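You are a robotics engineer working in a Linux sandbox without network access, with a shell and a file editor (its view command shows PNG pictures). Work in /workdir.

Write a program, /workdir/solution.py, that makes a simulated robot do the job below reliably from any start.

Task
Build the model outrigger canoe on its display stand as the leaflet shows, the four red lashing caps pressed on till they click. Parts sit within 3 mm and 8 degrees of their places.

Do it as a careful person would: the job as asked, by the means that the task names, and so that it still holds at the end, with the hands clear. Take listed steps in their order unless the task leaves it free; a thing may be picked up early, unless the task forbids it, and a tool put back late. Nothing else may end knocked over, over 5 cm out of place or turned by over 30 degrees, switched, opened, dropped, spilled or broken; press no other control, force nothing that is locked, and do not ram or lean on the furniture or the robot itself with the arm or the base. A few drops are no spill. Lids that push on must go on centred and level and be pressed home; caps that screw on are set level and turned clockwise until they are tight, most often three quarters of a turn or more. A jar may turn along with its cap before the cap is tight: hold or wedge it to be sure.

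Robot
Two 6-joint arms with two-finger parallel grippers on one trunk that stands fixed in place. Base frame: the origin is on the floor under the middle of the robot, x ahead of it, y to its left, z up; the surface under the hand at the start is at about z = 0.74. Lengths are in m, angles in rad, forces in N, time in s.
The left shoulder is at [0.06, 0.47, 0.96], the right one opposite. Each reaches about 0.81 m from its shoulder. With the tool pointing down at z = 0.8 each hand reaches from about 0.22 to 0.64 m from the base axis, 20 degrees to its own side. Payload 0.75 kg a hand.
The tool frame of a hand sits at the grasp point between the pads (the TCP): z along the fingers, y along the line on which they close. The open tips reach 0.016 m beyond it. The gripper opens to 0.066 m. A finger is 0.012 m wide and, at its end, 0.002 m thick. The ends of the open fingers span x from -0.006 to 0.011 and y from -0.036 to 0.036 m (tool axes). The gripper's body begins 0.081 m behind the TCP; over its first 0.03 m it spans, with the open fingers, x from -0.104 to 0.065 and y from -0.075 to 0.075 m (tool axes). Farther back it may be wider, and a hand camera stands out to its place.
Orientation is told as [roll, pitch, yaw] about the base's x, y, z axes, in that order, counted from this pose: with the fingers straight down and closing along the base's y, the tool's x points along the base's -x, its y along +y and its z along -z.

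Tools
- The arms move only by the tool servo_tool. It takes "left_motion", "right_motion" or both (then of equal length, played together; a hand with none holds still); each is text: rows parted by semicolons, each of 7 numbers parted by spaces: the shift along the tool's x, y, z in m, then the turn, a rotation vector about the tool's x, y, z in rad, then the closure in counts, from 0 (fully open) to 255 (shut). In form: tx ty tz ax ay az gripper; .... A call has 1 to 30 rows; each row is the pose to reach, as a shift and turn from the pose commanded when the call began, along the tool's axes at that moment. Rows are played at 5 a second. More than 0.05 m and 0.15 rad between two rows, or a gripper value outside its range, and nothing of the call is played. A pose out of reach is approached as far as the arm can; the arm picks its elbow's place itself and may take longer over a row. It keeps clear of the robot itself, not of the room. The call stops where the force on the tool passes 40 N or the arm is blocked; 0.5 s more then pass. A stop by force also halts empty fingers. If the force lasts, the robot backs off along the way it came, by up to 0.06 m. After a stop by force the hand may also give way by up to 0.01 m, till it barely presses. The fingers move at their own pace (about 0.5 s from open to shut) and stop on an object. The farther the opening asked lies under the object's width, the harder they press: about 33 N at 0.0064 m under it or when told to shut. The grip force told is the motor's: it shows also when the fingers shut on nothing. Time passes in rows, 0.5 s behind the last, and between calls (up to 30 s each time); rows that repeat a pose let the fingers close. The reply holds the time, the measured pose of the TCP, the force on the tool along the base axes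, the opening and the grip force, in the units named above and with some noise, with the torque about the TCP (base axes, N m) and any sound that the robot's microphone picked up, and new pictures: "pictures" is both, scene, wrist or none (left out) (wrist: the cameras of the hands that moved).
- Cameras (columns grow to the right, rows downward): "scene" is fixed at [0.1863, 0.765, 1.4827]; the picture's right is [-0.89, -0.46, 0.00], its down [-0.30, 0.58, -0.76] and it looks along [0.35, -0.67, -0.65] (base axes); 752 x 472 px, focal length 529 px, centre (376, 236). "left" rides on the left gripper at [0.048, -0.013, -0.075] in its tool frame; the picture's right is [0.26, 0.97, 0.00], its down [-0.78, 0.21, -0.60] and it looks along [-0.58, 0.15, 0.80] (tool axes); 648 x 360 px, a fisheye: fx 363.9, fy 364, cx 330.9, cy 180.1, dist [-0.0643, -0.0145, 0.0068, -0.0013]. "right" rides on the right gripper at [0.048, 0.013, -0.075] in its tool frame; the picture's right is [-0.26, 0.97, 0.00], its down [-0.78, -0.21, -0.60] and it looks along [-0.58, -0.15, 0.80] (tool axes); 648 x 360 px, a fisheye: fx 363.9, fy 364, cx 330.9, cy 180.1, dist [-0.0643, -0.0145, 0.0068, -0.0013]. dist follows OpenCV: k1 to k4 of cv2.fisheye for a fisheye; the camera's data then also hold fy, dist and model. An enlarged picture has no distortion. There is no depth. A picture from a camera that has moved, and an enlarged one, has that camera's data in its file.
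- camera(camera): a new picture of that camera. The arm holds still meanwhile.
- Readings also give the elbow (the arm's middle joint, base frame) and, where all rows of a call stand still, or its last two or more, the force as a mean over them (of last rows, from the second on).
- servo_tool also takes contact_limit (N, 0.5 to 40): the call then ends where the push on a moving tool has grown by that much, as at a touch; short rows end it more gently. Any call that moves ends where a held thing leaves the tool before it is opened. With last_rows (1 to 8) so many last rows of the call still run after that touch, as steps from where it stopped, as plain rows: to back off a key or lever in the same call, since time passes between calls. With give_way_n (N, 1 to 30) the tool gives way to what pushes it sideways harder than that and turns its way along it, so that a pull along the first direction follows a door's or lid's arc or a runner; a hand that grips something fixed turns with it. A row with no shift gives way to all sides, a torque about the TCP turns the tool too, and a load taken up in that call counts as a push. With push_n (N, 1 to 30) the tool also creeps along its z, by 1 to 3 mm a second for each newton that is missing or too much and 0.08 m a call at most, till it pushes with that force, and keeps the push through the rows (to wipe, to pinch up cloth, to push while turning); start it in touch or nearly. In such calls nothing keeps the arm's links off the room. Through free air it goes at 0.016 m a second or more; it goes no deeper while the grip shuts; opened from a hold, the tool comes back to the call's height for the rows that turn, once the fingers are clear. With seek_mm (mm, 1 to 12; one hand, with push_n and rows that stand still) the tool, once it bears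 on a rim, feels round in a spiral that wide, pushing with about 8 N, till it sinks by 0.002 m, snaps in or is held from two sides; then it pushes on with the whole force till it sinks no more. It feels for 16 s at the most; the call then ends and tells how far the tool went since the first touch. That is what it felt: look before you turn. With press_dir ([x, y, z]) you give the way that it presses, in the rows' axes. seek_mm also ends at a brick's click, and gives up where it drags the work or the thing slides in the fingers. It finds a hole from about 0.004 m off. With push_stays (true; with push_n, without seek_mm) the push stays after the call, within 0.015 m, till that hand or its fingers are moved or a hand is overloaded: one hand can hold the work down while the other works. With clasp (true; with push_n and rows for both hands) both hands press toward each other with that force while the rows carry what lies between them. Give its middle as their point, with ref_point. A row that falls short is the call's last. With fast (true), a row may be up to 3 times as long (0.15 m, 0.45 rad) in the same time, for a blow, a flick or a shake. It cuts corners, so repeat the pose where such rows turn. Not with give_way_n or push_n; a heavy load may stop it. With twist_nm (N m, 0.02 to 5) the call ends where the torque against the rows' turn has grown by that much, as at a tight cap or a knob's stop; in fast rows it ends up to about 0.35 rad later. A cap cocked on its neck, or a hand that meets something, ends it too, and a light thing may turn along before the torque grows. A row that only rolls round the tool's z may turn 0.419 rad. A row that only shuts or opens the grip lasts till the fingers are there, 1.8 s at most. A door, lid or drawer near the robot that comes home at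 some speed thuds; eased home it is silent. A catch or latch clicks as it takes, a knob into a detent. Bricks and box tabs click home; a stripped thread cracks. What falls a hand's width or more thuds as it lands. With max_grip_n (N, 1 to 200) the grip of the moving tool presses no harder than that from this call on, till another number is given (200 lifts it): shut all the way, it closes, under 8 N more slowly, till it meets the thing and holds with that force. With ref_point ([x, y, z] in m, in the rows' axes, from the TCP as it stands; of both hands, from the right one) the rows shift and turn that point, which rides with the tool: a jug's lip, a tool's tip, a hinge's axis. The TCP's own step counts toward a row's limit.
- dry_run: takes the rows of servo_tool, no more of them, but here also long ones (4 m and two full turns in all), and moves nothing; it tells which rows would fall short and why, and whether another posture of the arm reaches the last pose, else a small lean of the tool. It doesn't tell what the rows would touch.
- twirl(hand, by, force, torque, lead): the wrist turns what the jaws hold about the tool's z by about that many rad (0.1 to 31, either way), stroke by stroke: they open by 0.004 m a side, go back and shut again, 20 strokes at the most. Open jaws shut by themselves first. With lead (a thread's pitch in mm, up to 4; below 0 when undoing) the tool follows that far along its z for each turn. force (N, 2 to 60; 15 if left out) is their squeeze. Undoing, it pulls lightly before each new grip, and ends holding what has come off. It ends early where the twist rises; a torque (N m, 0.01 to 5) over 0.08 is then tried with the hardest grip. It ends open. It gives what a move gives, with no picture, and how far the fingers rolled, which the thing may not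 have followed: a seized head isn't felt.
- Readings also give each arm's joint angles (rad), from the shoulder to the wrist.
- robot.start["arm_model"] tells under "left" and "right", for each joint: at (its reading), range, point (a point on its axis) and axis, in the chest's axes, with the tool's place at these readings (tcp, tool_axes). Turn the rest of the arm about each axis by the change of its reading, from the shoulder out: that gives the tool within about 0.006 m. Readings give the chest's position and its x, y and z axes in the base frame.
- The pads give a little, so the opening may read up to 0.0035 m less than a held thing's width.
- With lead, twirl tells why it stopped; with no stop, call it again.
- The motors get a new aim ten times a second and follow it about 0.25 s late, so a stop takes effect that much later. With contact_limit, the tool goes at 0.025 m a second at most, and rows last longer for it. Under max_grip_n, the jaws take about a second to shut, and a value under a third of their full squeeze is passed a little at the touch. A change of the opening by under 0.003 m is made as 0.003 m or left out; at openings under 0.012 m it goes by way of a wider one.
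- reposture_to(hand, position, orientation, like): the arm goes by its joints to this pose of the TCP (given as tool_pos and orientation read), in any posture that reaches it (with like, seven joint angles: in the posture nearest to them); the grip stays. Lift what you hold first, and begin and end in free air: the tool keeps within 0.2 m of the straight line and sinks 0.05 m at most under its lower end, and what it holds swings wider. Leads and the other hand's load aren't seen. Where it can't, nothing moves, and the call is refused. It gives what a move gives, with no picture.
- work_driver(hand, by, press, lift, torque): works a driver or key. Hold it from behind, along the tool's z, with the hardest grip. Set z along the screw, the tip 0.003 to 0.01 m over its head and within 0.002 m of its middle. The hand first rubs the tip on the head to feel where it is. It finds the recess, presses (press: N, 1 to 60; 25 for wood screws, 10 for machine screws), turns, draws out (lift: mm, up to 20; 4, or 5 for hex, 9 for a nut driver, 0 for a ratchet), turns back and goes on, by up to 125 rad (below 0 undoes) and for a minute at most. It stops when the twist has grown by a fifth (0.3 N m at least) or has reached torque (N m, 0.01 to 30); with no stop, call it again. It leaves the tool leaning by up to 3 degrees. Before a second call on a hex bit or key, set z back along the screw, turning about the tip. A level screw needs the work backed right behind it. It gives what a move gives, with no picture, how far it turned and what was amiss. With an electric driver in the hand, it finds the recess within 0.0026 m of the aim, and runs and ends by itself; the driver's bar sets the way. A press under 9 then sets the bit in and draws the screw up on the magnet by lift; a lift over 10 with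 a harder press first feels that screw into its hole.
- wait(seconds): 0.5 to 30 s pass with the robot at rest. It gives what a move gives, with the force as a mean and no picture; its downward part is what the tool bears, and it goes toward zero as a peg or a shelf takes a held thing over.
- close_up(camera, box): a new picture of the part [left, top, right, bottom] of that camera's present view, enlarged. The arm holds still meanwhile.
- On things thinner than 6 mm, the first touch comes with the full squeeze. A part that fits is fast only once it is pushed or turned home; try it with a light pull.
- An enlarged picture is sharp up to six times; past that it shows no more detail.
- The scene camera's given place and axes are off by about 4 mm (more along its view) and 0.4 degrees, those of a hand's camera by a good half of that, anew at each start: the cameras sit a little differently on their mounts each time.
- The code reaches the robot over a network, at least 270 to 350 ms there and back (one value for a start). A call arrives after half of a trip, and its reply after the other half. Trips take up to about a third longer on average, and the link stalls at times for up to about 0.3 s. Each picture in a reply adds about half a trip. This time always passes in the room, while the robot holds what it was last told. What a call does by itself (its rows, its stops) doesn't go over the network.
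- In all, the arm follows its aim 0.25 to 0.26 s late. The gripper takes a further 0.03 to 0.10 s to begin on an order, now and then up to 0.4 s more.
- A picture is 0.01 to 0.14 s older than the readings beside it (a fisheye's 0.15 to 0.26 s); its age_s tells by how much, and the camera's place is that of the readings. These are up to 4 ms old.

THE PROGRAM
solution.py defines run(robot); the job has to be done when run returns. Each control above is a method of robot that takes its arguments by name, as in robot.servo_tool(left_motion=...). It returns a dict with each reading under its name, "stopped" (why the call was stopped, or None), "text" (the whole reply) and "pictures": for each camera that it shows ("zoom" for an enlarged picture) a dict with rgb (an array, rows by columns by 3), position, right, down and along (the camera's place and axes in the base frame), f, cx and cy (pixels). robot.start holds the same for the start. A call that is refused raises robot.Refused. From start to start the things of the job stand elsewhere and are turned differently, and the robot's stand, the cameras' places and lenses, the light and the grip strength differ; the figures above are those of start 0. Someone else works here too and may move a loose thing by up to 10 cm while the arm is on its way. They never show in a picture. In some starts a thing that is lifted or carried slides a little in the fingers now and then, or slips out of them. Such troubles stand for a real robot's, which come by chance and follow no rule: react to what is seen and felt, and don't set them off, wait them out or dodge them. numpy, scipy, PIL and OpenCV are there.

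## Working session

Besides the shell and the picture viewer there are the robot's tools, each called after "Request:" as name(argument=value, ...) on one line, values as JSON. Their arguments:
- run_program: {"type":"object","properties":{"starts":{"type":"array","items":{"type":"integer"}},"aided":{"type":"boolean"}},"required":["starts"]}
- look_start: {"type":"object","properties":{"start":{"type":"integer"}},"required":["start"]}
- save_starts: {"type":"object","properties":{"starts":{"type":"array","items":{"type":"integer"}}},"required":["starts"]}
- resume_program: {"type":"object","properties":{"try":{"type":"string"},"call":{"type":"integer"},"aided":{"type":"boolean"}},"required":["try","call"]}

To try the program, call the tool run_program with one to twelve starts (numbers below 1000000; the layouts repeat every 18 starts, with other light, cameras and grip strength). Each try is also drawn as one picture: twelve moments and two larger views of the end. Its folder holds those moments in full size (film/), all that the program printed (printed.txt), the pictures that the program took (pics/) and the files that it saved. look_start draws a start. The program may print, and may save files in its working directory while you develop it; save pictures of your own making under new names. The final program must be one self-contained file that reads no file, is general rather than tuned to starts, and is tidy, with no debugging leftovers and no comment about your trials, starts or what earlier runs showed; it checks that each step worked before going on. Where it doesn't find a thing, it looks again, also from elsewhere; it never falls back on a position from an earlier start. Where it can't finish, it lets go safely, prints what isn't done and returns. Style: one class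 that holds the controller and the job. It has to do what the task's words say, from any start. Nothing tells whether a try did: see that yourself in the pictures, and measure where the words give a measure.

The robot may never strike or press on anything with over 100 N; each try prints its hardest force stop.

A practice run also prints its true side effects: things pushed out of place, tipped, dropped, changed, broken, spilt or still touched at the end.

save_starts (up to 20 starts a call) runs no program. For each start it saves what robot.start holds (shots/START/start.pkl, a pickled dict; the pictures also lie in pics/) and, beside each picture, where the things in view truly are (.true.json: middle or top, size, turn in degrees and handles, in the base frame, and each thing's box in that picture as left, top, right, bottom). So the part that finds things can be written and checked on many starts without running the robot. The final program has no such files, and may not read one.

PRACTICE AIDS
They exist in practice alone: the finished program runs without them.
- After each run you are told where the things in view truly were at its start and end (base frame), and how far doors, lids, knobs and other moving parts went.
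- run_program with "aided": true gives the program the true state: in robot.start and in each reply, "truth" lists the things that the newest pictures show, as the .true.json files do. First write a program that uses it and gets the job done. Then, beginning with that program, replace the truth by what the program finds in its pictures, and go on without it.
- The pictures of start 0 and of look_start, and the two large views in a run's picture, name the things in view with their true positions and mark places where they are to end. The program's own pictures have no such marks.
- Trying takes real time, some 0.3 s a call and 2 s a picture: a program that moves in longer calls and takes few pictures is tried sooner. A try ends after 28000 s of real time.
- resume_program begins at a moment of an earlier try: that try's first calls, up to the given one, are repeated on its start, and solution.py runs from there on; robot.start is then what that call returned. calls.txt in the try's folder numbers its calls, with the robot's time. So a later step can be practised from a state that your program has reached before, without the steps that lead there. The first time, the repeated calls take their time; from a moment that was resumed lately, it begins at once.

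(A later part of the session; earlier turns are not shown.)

View /workdir/runs/049_start69/film.png

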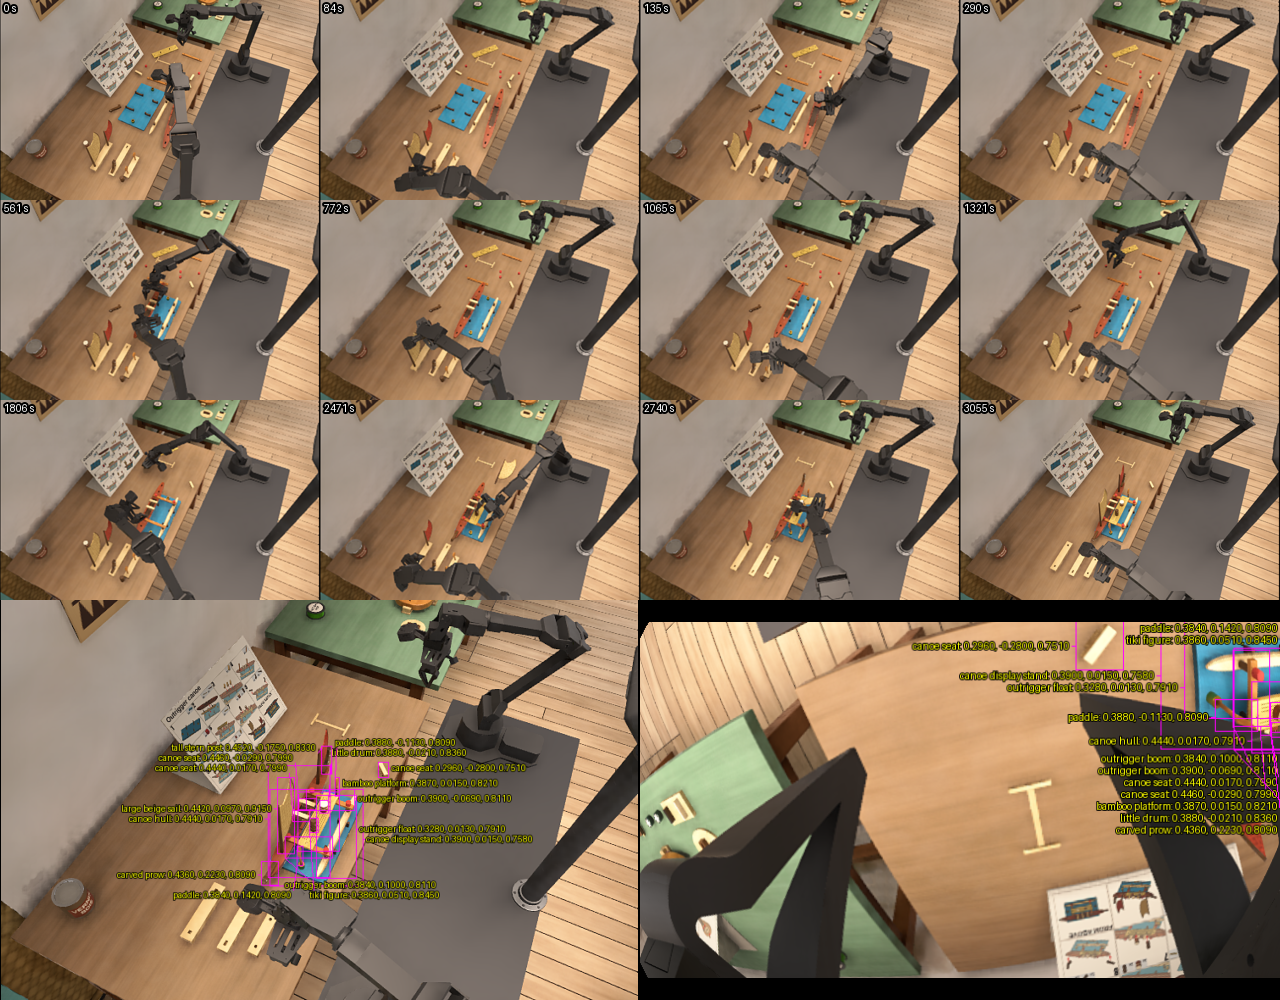

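```bash
cd /workdir; cat runs/049_start69/pics/008_zoom.json; echo; cat dev/mock.py; cat dev/aid.py; grep -h "edge" runs/04[16]*/log.txt | cut -c1-200; sed -n 1,60p runs/049_start69/calls.txt | awk '{printf "%s:%s ", $1, substr($4,1,1)}'
```

```text
{"position": [0.0649, 0.7031, 2.0389], "right": [-0.9057, -0.424, 0.0], "down": [-0.3516, 0.7511, -0.5587], "along": [0.2369, -0.506, -0.8294], "f": 921.2, "cx": 347.3, "cy": 105.6, "age_s": 0.016}
from aid import *
from PIL import Image
class Mock:
    """kinematics only"""
    class Refused(Exception): pass
    def __init__(s,k):
        s.start=pickle.load(open(f'/workdir/shots/{k%18}/start.pkl','rb')); s.r={k:v for k,v in s.start.items() if k!='pictures'}; s.r['stopped']=None
        s.aim={h:frame(DOWN,s.start[h+'_tool_pos']) for h in HANDS}
    def set(s,h,T):
        s.aim[h]=T; s.r[h+'_tool_pos']=T[:3,3].tolist(); s.r[h+'_orientation']=Rotation.from_matrix(T[:3,:3]@DOWN).as_euler('xyz').tolist(); return dict(s.r)
    def reposture_to(s,hand,position,orientation,like=None): return s.set(hand,frame(Rotation.from_euler('xyz',orientation).as_matrix()@DOWN,position))
    def servo_tool(s,**kw):
        for h in HANDS:
            if h+'_motion' in kw:
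                rows=np.array([[float(x) for x in r.split()] for r in kw[h+'_motion'].split(';')]); assert len(rows)<=30; P=[np.eye(4)]+[twist(r[:6]) for r in rows]
                for a,b in zip(P,P[1:]): assert norm((a-b)[:3,3])<=0.05 and angle(a,b)<=0.15
                s.r[h+'_grip_width']=float(np.interp(rows[-1,6],CLOSURES[1][::-1],CLOSURES[0][::-1])); s.r['t']+=0.2*len(rows)+0.8; s.set(h,s.aim[h]@P[-1])
        return dict(s.r)
    def close_up(s,camera,box):
        assert 0<=box[0]<box[2]<=(752 if camera=='scene' else 648) and 0<=box[1]<box[3]<=(472 if camera=='scene' else 360),box
        return dict(pictures=dict(zoom=dict(rgb=np.zeros((648,648,3),np.uint8),f=500,cx=324,cy=324)))
import sys; sys.path.insert(0,'/workdir/src')
from core import *
import shapes,json,pickle,time
np.set_printoptions(precision=3,suppress=True,linewidth=170)
NAMES={'canoe display stand':'stand','canoe hull':'hull','outrigger float':'float','outrigger boom':'boom','canoe seat':'seat','bamboo platform':'platform','tiki figure':'tiki','little drum':'drum','carved prow':'prow','tall stern post':'stern','paddle':'paddle','large beige sail':'large_sail','small red sail':'small_sail','red lashing cap':'cap'}
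def truth(s):
    d={}
    for c in('scene','left','right'):
        for t in json.load(open(f'/workdir/shots/{s%18}/pics/000_{c}.true.json'))['things']: d[(t['name'],tuple(t['centre']))]=t
    return list(d.values())
def layout(s,forms):
    """(name, pose) from the saved truth"""
    out=[]
    for t in truth(s):
        n=NAMES.get(t['name'])
        if not n: continue
        R=rotation(Z*np.radians(t['yaw']))
        if n=='prow' and t['tilt']>60: R=R@rotation(X*np.pi/2)
        elif n in('prow',): R=R@rotation(-Y*np.radians(t['tilt']))
        elif n in('stern','large_sail','small_sail'): R=R@rotation(Y*np.radians(t['tilt']))
        T=frame(R,np.array(t['centre'])-R@forms(n).centre)
        if t['foot_top_z'][0]<0.7405 and n!='prow' and t['tilt']==0: T[2,3]=TABLE
        out.append((n,T))
        if n=='large_sail':
            x,y=t['centre'][0]*1e3,t['centre'][1]*1e3+7; z=740; a=-np.pi/2
            out+=[('sail_rack',placed(x,y-20,z,a)),('post_rack',placed(x-100,y-40,z,a)),('paddle_rack',placed(x-175,y-40,z,a))]
            if not any('red sail' in u['name'] for u in truth(s)): out.append(('small_sail',placed(x,y-82,743,a)@frame(rotation(Y*0.05))))
    return out
class Tap:
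    """logs replies"""
    def __init__(s,robot): s.r=robot; s.start=robot.start; s.Refused=robot.Refused; s.n=0; s.t={}
    def __getattr__(s,name):
        f=getattr(s.r,name)
        def call(**kw):
            t=time.time(); r=f(**kw); s.n+=1; s.hear(name,r); s.t[name]=s.t.get(name,0)+time.time()-t; s.last=r; return r
        return call
    def hear(s,name,r):
        usual=('t','text','pictures','stopped','truth','chest position','chest axes','stops so far','arm_model')
        odd={k:v for k,v in r.items() if k not in usual and not k.startswith(('left_','right_')) and 'joints allow' not in k and 'of its own' not in k}
        if r.get('stopped'): odd['stopped']=r['stopped']
        if odd: print('   !!',s.n,name,str(odd)[:300],file=open('log.txt','a'))
[7 13s] edge 0.29600000000000015 [(0.29, 0.73), (0.292, 0.72), (0.294, 0.76), (0.296, 0.65), (0.298, 0.52), (0.3, 0.43)]
[7 12s] edge 0.3580000000000002 [(0.348, 0.44), (0.35, 0.6), (0.352, 0.7), (0.354, 0.77), (0.356, 0.8), (0.358, 0.62)]
[7 14s] edge 0.23400000000000007 [(0.228, 0.67), (0.23, 0.76), (0.232, 0.8), (0.234, 0.79), (0.236, 0.53), (0.238, 0.41)]
[8 18s] edge 0.31600000000000017 [(0.316, 0.76), (0.318, 0.43), (0.368, 0.41), (0.37, 0.42), (0.372, 0.41), (0.428, 0.41)]
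[9 24s] edge 0.21 [(0.18, 0.74), (0.182, 0.71), (0.202, 0.41), (0.204, 0.78), (0.206, 0.72), (0.208, 0.44)]
[7 12s] edge 0.3560000000000002 [(0.346, 0.56), (0.348, 0.68), (0.35, 0.65), (0.352, 0.75), (0.354, 0.84), (0.356, 0.64)]
[7 14s] edge 0.2560000000000001 [(0.192, 0.46), (0.248, 0.57), (0.25, 0.71), (0.252, 0.73), (0.254, 0.85), (0.256, 0.61)]
[8 18s] edge 0.2520000000000001 [(0.168, 0.77), (0.17, 0.71), (0.25, 0.69), (0.252, 0.71), (0.254, 0.45)]
[7 14s] edge 0.30400000000000016 [(0.178, 0.47), (0.18, 0.46), (0.298, 0.46), (0.3, 0.71), (0.302, 0.8), (0.304, 0.63)]
[7 13s] edge 0.29800000000000015 [(0.172, 0.56), (0.174, 0.49), (0.294, 0.4), (0.296, 0.62), (0.298, 0.63), (0.3, 0.44)]
[7 14s] edge 0.2520000000000001 [(0.244, 0.48), (0.246, 0.47), (0.248, 0.49), (0.25, 0.8), (0.252, 0.83), (0.254, 0.51)]
[7 12s] edge 0.29400000000000015 [(0.172, 0.49), (0.288, 0.46), (0.29, 0.71), (0.292, 0.7), (0.294, 0.74), (0.296, 0.51)]
[7 13s] edge 0.24200000000000008 [(0.238, 0.75), (0.24, 0.7), (0.242, 0.68), (0.244, 0.52), (0.246, 0.47), (0.248, 0.43)]
[7 12s] edge 0.2600000000000001 [(0.18, 0.68), (0.182, 0.52), (0.184, 0.43), (0.258, 0.54), (0.26, 0.58), (0.262, 0.46)]
[7 15s] edge 0.2640000000000001 [(0.254, 0.56), (0.256, 0.7), (0.258, 0.76), (0.26, 0.79), (0.262, 0.75), (0.264, 0.58)]
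[9 26s] edge 0.2600000000000001 [(0.26, 0.65), (0.262, 0.49), (0.264, 0.47), (0.266, 0.44), (0.268, 0.43), (0.27, 0.41)]
1:r 2:s 3:r 4:s 5:s 6:s 7:c 8:s 9:c 10:c 11:c 12:c 13:c 14:s 15:c 16:c 17:c 18:c 19:c 20:c 21:c 22:s 23:c 24:c 25:c 26:c 27:s 28:c 29:c 30:c 31:c 32:c 33:s 34:s 35:c 36:c 37:c 38:c 39:c 40:s 41:c 42:c 43:c 44:s 45:c 46:c 47:c 48:c 49:c 50:s 51:c 52:c 53:c 54:s 55:s 56:c 57:s 58:s 59:c 60:s 
```

View /workdir/runs/049_start69/pics/008_zoom.png

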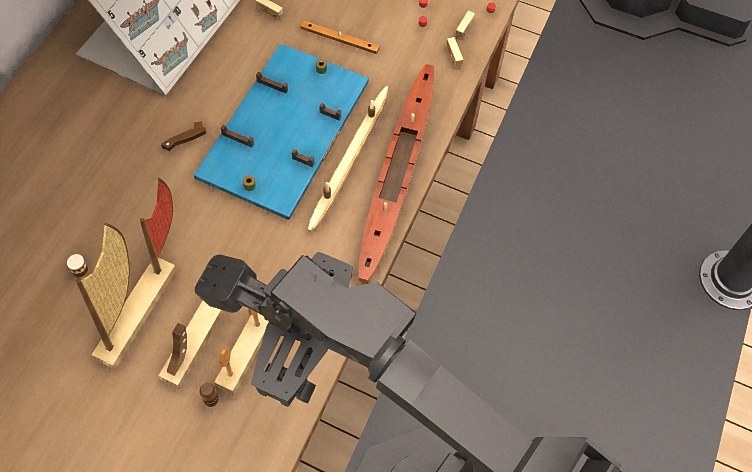

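```bash
cd /workdir; ls runs | tail -20; wc -l src/*
```

```text
044_start63
045_start63
046_start56
046_start57
046_start61
046_start62
046_start66
046_start67
046_start68
046_start70
047_start57
048_start57
049_start69
049_start71
049_start72
049_start73
049_start77
049_start81
049_start83
049_start85
      0 src/__pycache__
     73 src/body.py
    487 src/core.py
    442 src/fit.py
    127 src/forms.py
    158 src/geo.py
    600 src/hands.py
      7 src/head.txt
    331 src/job.py
    118 src/kit.py
    242 src/seek.py
    141 src/shapes.py
    275 src/sight.py
   3001 totalwc: src/__pycache__: Is a directory
```

```bash
cd /workdir; cat runs/049_start71/printed.txt | head -80; ls runs/049_start71/film; ls runs/049_start71/pics | wc -l; tail -5 runs/049_start71/calls.txt
```

```text
At 1846 s: the small_sail is not where it was
At 1882 s: the small_sail is not where it was
At 1906 s: the small_sail can't be made out in the hand
At 1914 s: the left hand was stopped: stopped in row 16 (left hand): the held thing left the tool; the commanded pose is now the measured one
At 2213 s: found no small_sail
At 2462 s: found no small_sail
At 2730 s: found no small_sail
At 2730 s: the small_sail is gone
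At 2764 s: the hull has left its place
At 3099 s: found no hull
the hull has come off with other parts on it
Not done: float, hull, small_sail, click of a cap, click of a cap
00_0s.png
01_75s.png
02_132s.png
03_270s.png
04_524s.png
05_800s.png
06_984s.png
07_1354s.png
08_1863s.png
09_2416s.png
10_2685s.png
11_3107s.png
1240
1458 3087.2 s close_up
1459 3093.8 s servo_tool
1460 3098.6 s servo_tool
1461 3099.0 s close_up
1462 3106.8 s servo_tool
```

```bash
cd /workdir; cat src/job.py
```

```text
from fit import *

# After so many seconds nothing new is begun.
PATIENCE = 5500


class Job(Fit):
    # -------------------------------------------------------------- bringing the stand within reach

    @staticmethod
    def stand_gaps(poses, points, with_hull):
        """For each pose of the stand, the gap between the points and its board, and the hull's place on it if asked."""
        points = points[np.unique((points[:, :2] / 0.006).round(), axis=0, return_index=True)[1], :2]
        local = (points - poses[:, None, :2, 3]) @ poses[:, :2, :2]
        gaps = (np.abs(local) - TOPS["stand"][:2]).max(2)
        if with_hull:
            gaps = np.minimum(gaps, (np.abs(local - [0, 0.055]) - [0.205, 0.022]).max(2))
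        return gaps.min(1, initial=1)

    def work_cost(self, poses, points):
        """How badly the stand would suit the work: it should lie across, near the front, between the arms and with room around it.

        Till the float is on it, the reach to that one's cradles counts most.
        """
        (x, y), first = poses[:, :2, 3].T, self.steps[1]
        cost = (np.maximum(x - self.front, 4 * (self.front - x)) / 0.06 + (y / 0.09) ** 2 + np.arcsin(np.abs(poses[:, 0, 0]).clip(0, 1)) / 0.3
                + np.clip(1 - self.stand_gaps(poses, points, True) / 0.035, 0, 1.3))
        if first.done:
            return cost
        tools = poses[:, None] @ first.T @ KINDS["float"].tools.reshape(-1, 4, 4)
        reach = np.min([self.awkwardness(hand, tools, 0.02, first.depth + 0.02).min(1) for hand in HANDS], 0)
        return 0.5 * cost + np.minimum(1.5 * reach, 6)

    def best_drag(self, hands, without=(), elbow=0):
        """The best way for one of the hands to drag the stand, were these things gone, with its elbow bent by at least so much."""
        stand = self.the("stand")
        W, grasps, solid = self.pose(stand), KINDS["stand"].grasps, self.cloud([stand, *without])
        riders = np.concatenate([solid, *[apply(self.pose(thing), thing.form.skin) for thing in self.things if thing.parent is stand]])
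        turns = (np.pi / 2 - heading(W)) % np.pi - np.array([0, np.pi])
        moves = itertools.product(np.linspace(0, self.front - W[0, 3], 13), (0, 0.02, -0.02, 0.05, -0.05, 0.08, -0.08, 0.12, -0.12, -0.16),
                                  [turn * share for turn in turns if abs(turn) < 1.9 for share in (1, 0.7, 0.35)] + [0])
        paths = np.array([[frame(rotation(Z * turn * share) @ W[:3, :3], W[:3, 3] + np.array([x, y, 0]) * share) for share in np.linspace(0, 1, 9)]
                          for x, y, turn in moves])
        points = solid[norm(solid[:, :2] - W[:2, 3] + [0.1, 0], axis=1) < 0.45]
        gaps = np.array([self.stand_gaps(paths[:, i], points, self.the("hull").parent is stand) for i in range(9)]).T
        costs = self.work_cost(paths[:, -1], points) + np.maximum(0, 0.5 - gaps[:, 2:].min(1) / 0.04)
        starts = {hand: self.stances("stand", W, hand, riders, 0.01)[0] for hand in hands}
        for i in np.argsort(costs):
            if (gaps[i] >= np.minimum(gaps[i, 0] - MM + 0.002 * np.arange(9), 0.007)).all():
                tools, options = paths[i, [0, 2, 5, 8], None] @ KINDS["stand"].tools[:, 0], []
                for hand in hands:
                    usable = np.nonzero(np.isfinite(starts[hand]) & (self.solve(hand, tools)[..., 2] > elbow).all(0))[0]
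                    options += zip(starts[hand][usable] + self.awkwardness(hand, tools[1:, usable], WIDEST, 0.01).max(0), itertools.repeat(hand), usable)
                for cost, hand, j in sorted(options)[:3]:
                    if np.isfinite(cost + sum(self.tightness(hand, T, grasps[j].width, solid) for T in tools[1:, j])):
                        return Record(cost=costs[i], path=paths[i], hand=hand, grasp=grasps[j], effort=cost)
        return Record(cost=np.inf, path=W[None], effort=0)

    def drag(self, path, hand, grasp):
        stand = self.the("stand")
        riders = [thing for thing in self.things if thing.parent is stand]
        self.make_room(hand, path[::4] @ grasp.T)
        self.doubt(thing.step for thing in riders)
        for thing in riders:
            self.loosen(thing, [2, 0.5, 2], 0.015, self.pose(thing))
        self.pick(stand, hand, grasp)
        self.play(hand, [self.solve(hand, shifted(W, Z * (self.pose(stand)[2, 3] - W[2, 3])) @ inverse(stand.T)) for W in path[1:]], 0.06, learn=False)
        pivot, self.drags = frame(p=apply(self.tool(hand), PAD)), self.drags + 1
        self.release(hand, None)
        self.lay(stand, 3, 0.08, pivot)
        self.peer(hand, apply(self.pose(stand), np.array([[0.06, 0, 0.04], [-0.06, 0, 0.04]])), (0.26, 0.36), across=[0.5 * X, 0.5 * Y])
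        if not self.look(self.arms[hand].camera, [stand, *riders[:2]])[0] > FAIR:
            self.lose(stand, "the stand is not where it was dragged")

    def clear_way(self, without=()):
        """Parks the small parts that keep the stand from a good place, as far as there is room for them."""
        stuck, board = [], self.the("stand").form.skin[::4]
        for _ in range(6):
            loose = [thing for thing in self.loose() if thing.kind not in BOATS and not any(thing is other for other in stuck)
                     and self.pose(thing)[2, 3] < TABLE + 0.015 and self.ground(self.pose(thing)[:3, 3]) == TABLE]
            best = self.best_drag(HANDS, [*without, *loose])
            if not best.cost + 0.7 < self.best_drag(HANDS, without).cost:
                return
            clouds = [apply(self.pose(thing), thing.form.skin) for thing in loose]
            gaps = [min(self.stand_gaps(best.path, points, False).min(), self.stand_gaps(best.path[-1:], points, True)[0] - 0.012) for points in clouds]
            blocks = [thing for i in np.argsort(gaps) for thing in [loose[i]] if gaps[i] < 0.008 and np.isfinite(self.access(thing)[0])]
            if not blocks:
                return
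            keep_out = np.concatenate([*[apply(W, board * 1.1) for W in best.path], apply(best.path[-1], board * [1.55, 1.2, 1])])
            if len(self.free_spots(blocks[0], self.cloud(blocks[:1]), keep_out)[0]) < 10:
                stuck.append(blocks[0])
            else:
                self.park(blocks[0], keep_out)

    def empty_hands(self, but=None):
        for hand, arm in self.arms.items():
            if arm.load and arm.load is not but:
                self.set_aside(hand)

    def make_lane(self, without=()):
        """Clears the stand's way as well as can be done, and leaves the hands empty."""
        def attempt():
            self.empty_hands()
            self.clear_way(without)

        self.try_to(attempt, tries=3)
        self.recover()
        self.empty_hands()

    def bring_stand(self, good_enough=lambda: False):
        """Drags the stand toward the robot, as far as there is room or till it is good enough; each further drag has to promise more."""
        stand = self.the("stand")
        for _ in range(5):
            self.recheck()
            if good_enough():
                return
            worth = self.work_cost(self.pose(stand)[None], self.cloud([stand]))[0] - 0.45 - 0.25 * max(0, self.drags - 4)
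            for elbow in (STRETCHED + 0.02, STRETCHED - 0.03, 0):
                best = self.best_drag(self.free_hands(), elbow=elbow)
                self.note("drag %.2f -> %.2f at %.2f" % (worth, best.cost, elbow))
                if best.cost < worth:
                    break
            else:
                return
            self.drag(best.path, best.hand, best.grasp)

    def hold_up(self, step):
        """Takes the float or the hull out of the stand's way, with the hand that is not needed for dragging."""
        stand, thing, finish = self.the("stand"), step.thing, {}
        for hand in HANDS:
            best = self.best_drag([OTHER[hand]], [thing])
            here, stand.T = stand.T, best.path[-1]
            finish[hand] = np.minimum(self.finishing(step, thing)[hand], 3 + self.leverage(step)) + 2 * min(best.cost, 20) + 0.3 * best.effort
            stand.T = here
        self.retire(self.fetch(thing, finish, 0))

    def make_way(self, step):
        """Brings the cradles for the float or the hull within easy reach."""
        def cost():
            return min(costs.min() for costs in self.finishing(step, step.thing).values())

        if step.kind == "float":
            self.bring_stand(lambda: cost() < 1.5)
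            if cost() > 2.2 and step.thing.parent is None:
                self.hold_up(step)
                self.bring_stand(lambda: cost() < 1)
        else:
            if step.thing.parent is None:
                self.make_lane([step.thing])
                self.hold_up(step)
            self.bring_stand()

    def bring_canoe(self):
        """Drags the stand on with the hull and the float on it, if it does not yet suit the work."""
        stand = self.the("stand")
        if self.work_cost(self.pose(stand)[None], self.cloud([stand]))[0] > 0.5:
            self.make_lane()
            self.bring_stand()

    # -------------------------------------------------------------- the job

    def choose(self, step):
        """Takes the loose part of the step's kind that is easiest to get at."""
        loose = [thing for thing in self.things if thing.kind == step.kind and thing.step is None]
        if not any(thing.found for thing in loose):
            self.find_again(loose[0])
        step.thing = min((thing for thing in loose if thing.found), key=lambda thing: self.access(thing)[0])
        step.thing.step = step

    def install(self, step):
        self.recheck()
        if step.thing is None:
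            self.choose(step)
        thing, stand = step.thing, self.the("stand")
        if thing.parent is stand:
            self.reconsider(step)
        elif self.carries(step):
            raise RuntimeError("the %s has come off with other parts on it" % step.kind)
        if thing.parent is not stand or not self.in_place(step):
            self.empty_hands(thing)
            if not self.carries(step):
                self.place(step)
            elif step.kind in BOATS:
                self.reseat(step)
                self.reconsider(step)
        if step.kind == "tiki":
            self.face(thing, 6)
        if not self.in_place(step):
            raise Setback("the %s does not sit right" % step.kind)
        step.done = True

    def place(self, step):
        """Takes a step's part from wherever it is to its place."""
        thing, stand = step.thing, self.the("stand")
        if not thing.found:
            self.find_again(thing)
        if step.kind in BOATS and thing.parent is not stand:
            self.make_way(step)
        if step.kind == "tiki" and thing.parent is None:
            self.face(thing, 3)
        hand = self.fetch(thing, self.finishing(step, thing))
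        self.fit(step, hand)
        self.release(hand, stand)
        if not self.shows(step, hand):
            self.reconsider(step)

    def recheck(self):
        """Looks again at the parts that may have been knocked out of their places, and puts them right."""
        for step in self.steps:
            if step.suspect:
                step.suspect = step.done = False
                self.note("recheck", step.kind)
                self.try_to(self.install, step, tries=6)

    def recover(self):
        """After a setback: finds out what the hands still hold, and looks for what has been lost."""
        for hand, arm in self.arms.items():
            thing = arm.load
            if thing and self.opening(hand) < max(arm.held_at - 0.012, min(0.6 * MM, arm.held_at / 2)):
                arm.load = None
                self.forget(thing, fallen=True)
                self.slide(hand, shifted(self.tool(hand), Z * 0.03))
            elif thing is self.the("stand"):
                self.release(hand, None)
                self.forget(thing)
        for thing in self.things:
            if not thing.found and (thing.seen_at is not None or thing.kind == "stand" and thing.step):
                self.find_again(thing)

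    def persist(self, action, *arguments, tries=7):
        """Does something, recovering from its setbacks."""
        for attempt in range(tries):
            if self.reading["t"] > PATIENCE:
                raise RuntimeError("the job takes too long")
            try:
                if attempt:
                    self.recover()
                return action(*arguments)
            except (Setback, ValueError, LookupError) as setback:
                self.note("SETBACK", repr(setback))
                print("At %.0f s: %s" % (self.reading["t"], setback))
                last = setback
        raise Setback(last)

    def try_to(self, action, *arguments, tries):
        """The same for something that the rest of the job does not depend on."""
        with contextlib.suppress(Setback):
            self.persist(action, *arguments, tries=tries)

    def review(self):
        """Looks the canoe over from several sides, and reopens the steps whose parts are not as they should be."""
        self.doubt(self.steps[1:3])
        self.recheck()
        stand, rays, doubted = self.the("stand"), [], [step for step in self.steps[1:] if step.done and step.kind not in BOATS]
        for hand in 3 * HANDS:
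            if not doubted:
                break
            self.retire(OTHER[hand])
            points = np.array([self.middle(step.thing) for step in doubted])
            size = norm(points - points.mean(0), axis=1).max()
            if self.peer(hand, points, (0.18 + 0.6 * size, 0.28 + 0.6 * size), across=rays):
                camera = self.arms[hand].camera
                rays.append(0.7 * unit(points.mean(0) - self.pose(camera)[:3, 3]))
                self.loosen(stand, [1, 1, 0.1], [0.001, 0.001, 0.004])
                self.look(camera, [stand, self.the("hull"), self.the("float")])
                for step in [step for step in doubted if unit(apply(inverse(self.pose(camera)), self.middle(step.thing))) @ unit([0, -0.15, 1]) > 0.8]:
                    self.loosen(step.thing, 0.5, 0.012 if len(step.points) == 1 else 0.004, self.pose(step.thing))
                    score = self.look(camera, [step.thing, step.hosts[0].thing])[0]
                    self.note("review", step.kind, round(score, 2), self.rel(step))
                    if score > FAIR and self.in_place(step):
                        doubted = [other for other in doubted if other is not step]
        for step in doubted:
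            step.done = False

    def build(self):
        self.persist(self.survey)
        stand, first = self.the("stand"), self.steps[0]
        stand.step, first.thing, first.done = first, stand, True
        self.snap("step0")
        self.carry_on()

    def press_caps(self):
        caps = [step for step in self.steps if step.kind == "cap" and step.done]
        for host in self.steps[2], self.steps[1]:
            pair = [cap for cap in caps if cap.hosts[0] is host]
            clicks = min(len(caps), self.clicks + sum(not cap.clicked for cap in pair))
            if len(pair) == 2 and clicks > self.clicks:
                self.try_to(self.press, pair, clicks, tries=6)

    def carry_on(self):
        stand = self.the("stand")
        for _ in range(3):
            for step in self.steps:
                if not step.done and all(host.thing and host.thing.parent is stand or host.done for host in step.hosts):
                    self.note("-----", [other is step for other in self.steps].index(True), step.kind)
                    self.try_to(self.install, step, tries=3 if step.thing and step.thing.parent is stand else 8 + 4 * (step.kind in BOATS))
                    if step.kind == "hull" and step.done:
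                        self.try_to(self.bring_canoe, tries=3)
                    if step.kind == "cap":
                        self.press_caps()
                    self.snap("step%d" % [other is step for other in self.steps].index(True))
            self.press_caps()
            self.try_to(self.review, tries=3)
            if all(step.done for step in self.steps) and self.clicks >= 4:
                return

    def let_down(self, hand):
        """Lowers what a hand holds till it bears on something, and lets go of it there."""
        with contextlib.suppress(Setback):
            self.slide(hand, self.grounded(hand, self.tool(hand)), learn=False, contact_limit=8)
        self.release(hand, None)

    def finish(self):
        """Puts down what the hands still hold, takes them clear and tells what is left to do."""
        for hand, arm in self.arms.items():
            for action in (self.set_aside, self.set_aside, self.let_down, self.retire, self.retire):
                if arm.load or action == self.retire:
                    with contextlib.suppress(Setback):
                        action(hand)
        undone = [step.kind for step in self.steps if not step.done] + ["click of a cap"] * max(0, 4 - self.clicks)
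        print("Not done: " + ", ".join(undone) if undone else "The canoe is built.")


def run(robot):
    job = Job(robot)
    try:
        job.build()
    except (Setback, RuntimeError) as reason:
        print(reason)
    finally:
        job.finish()
```

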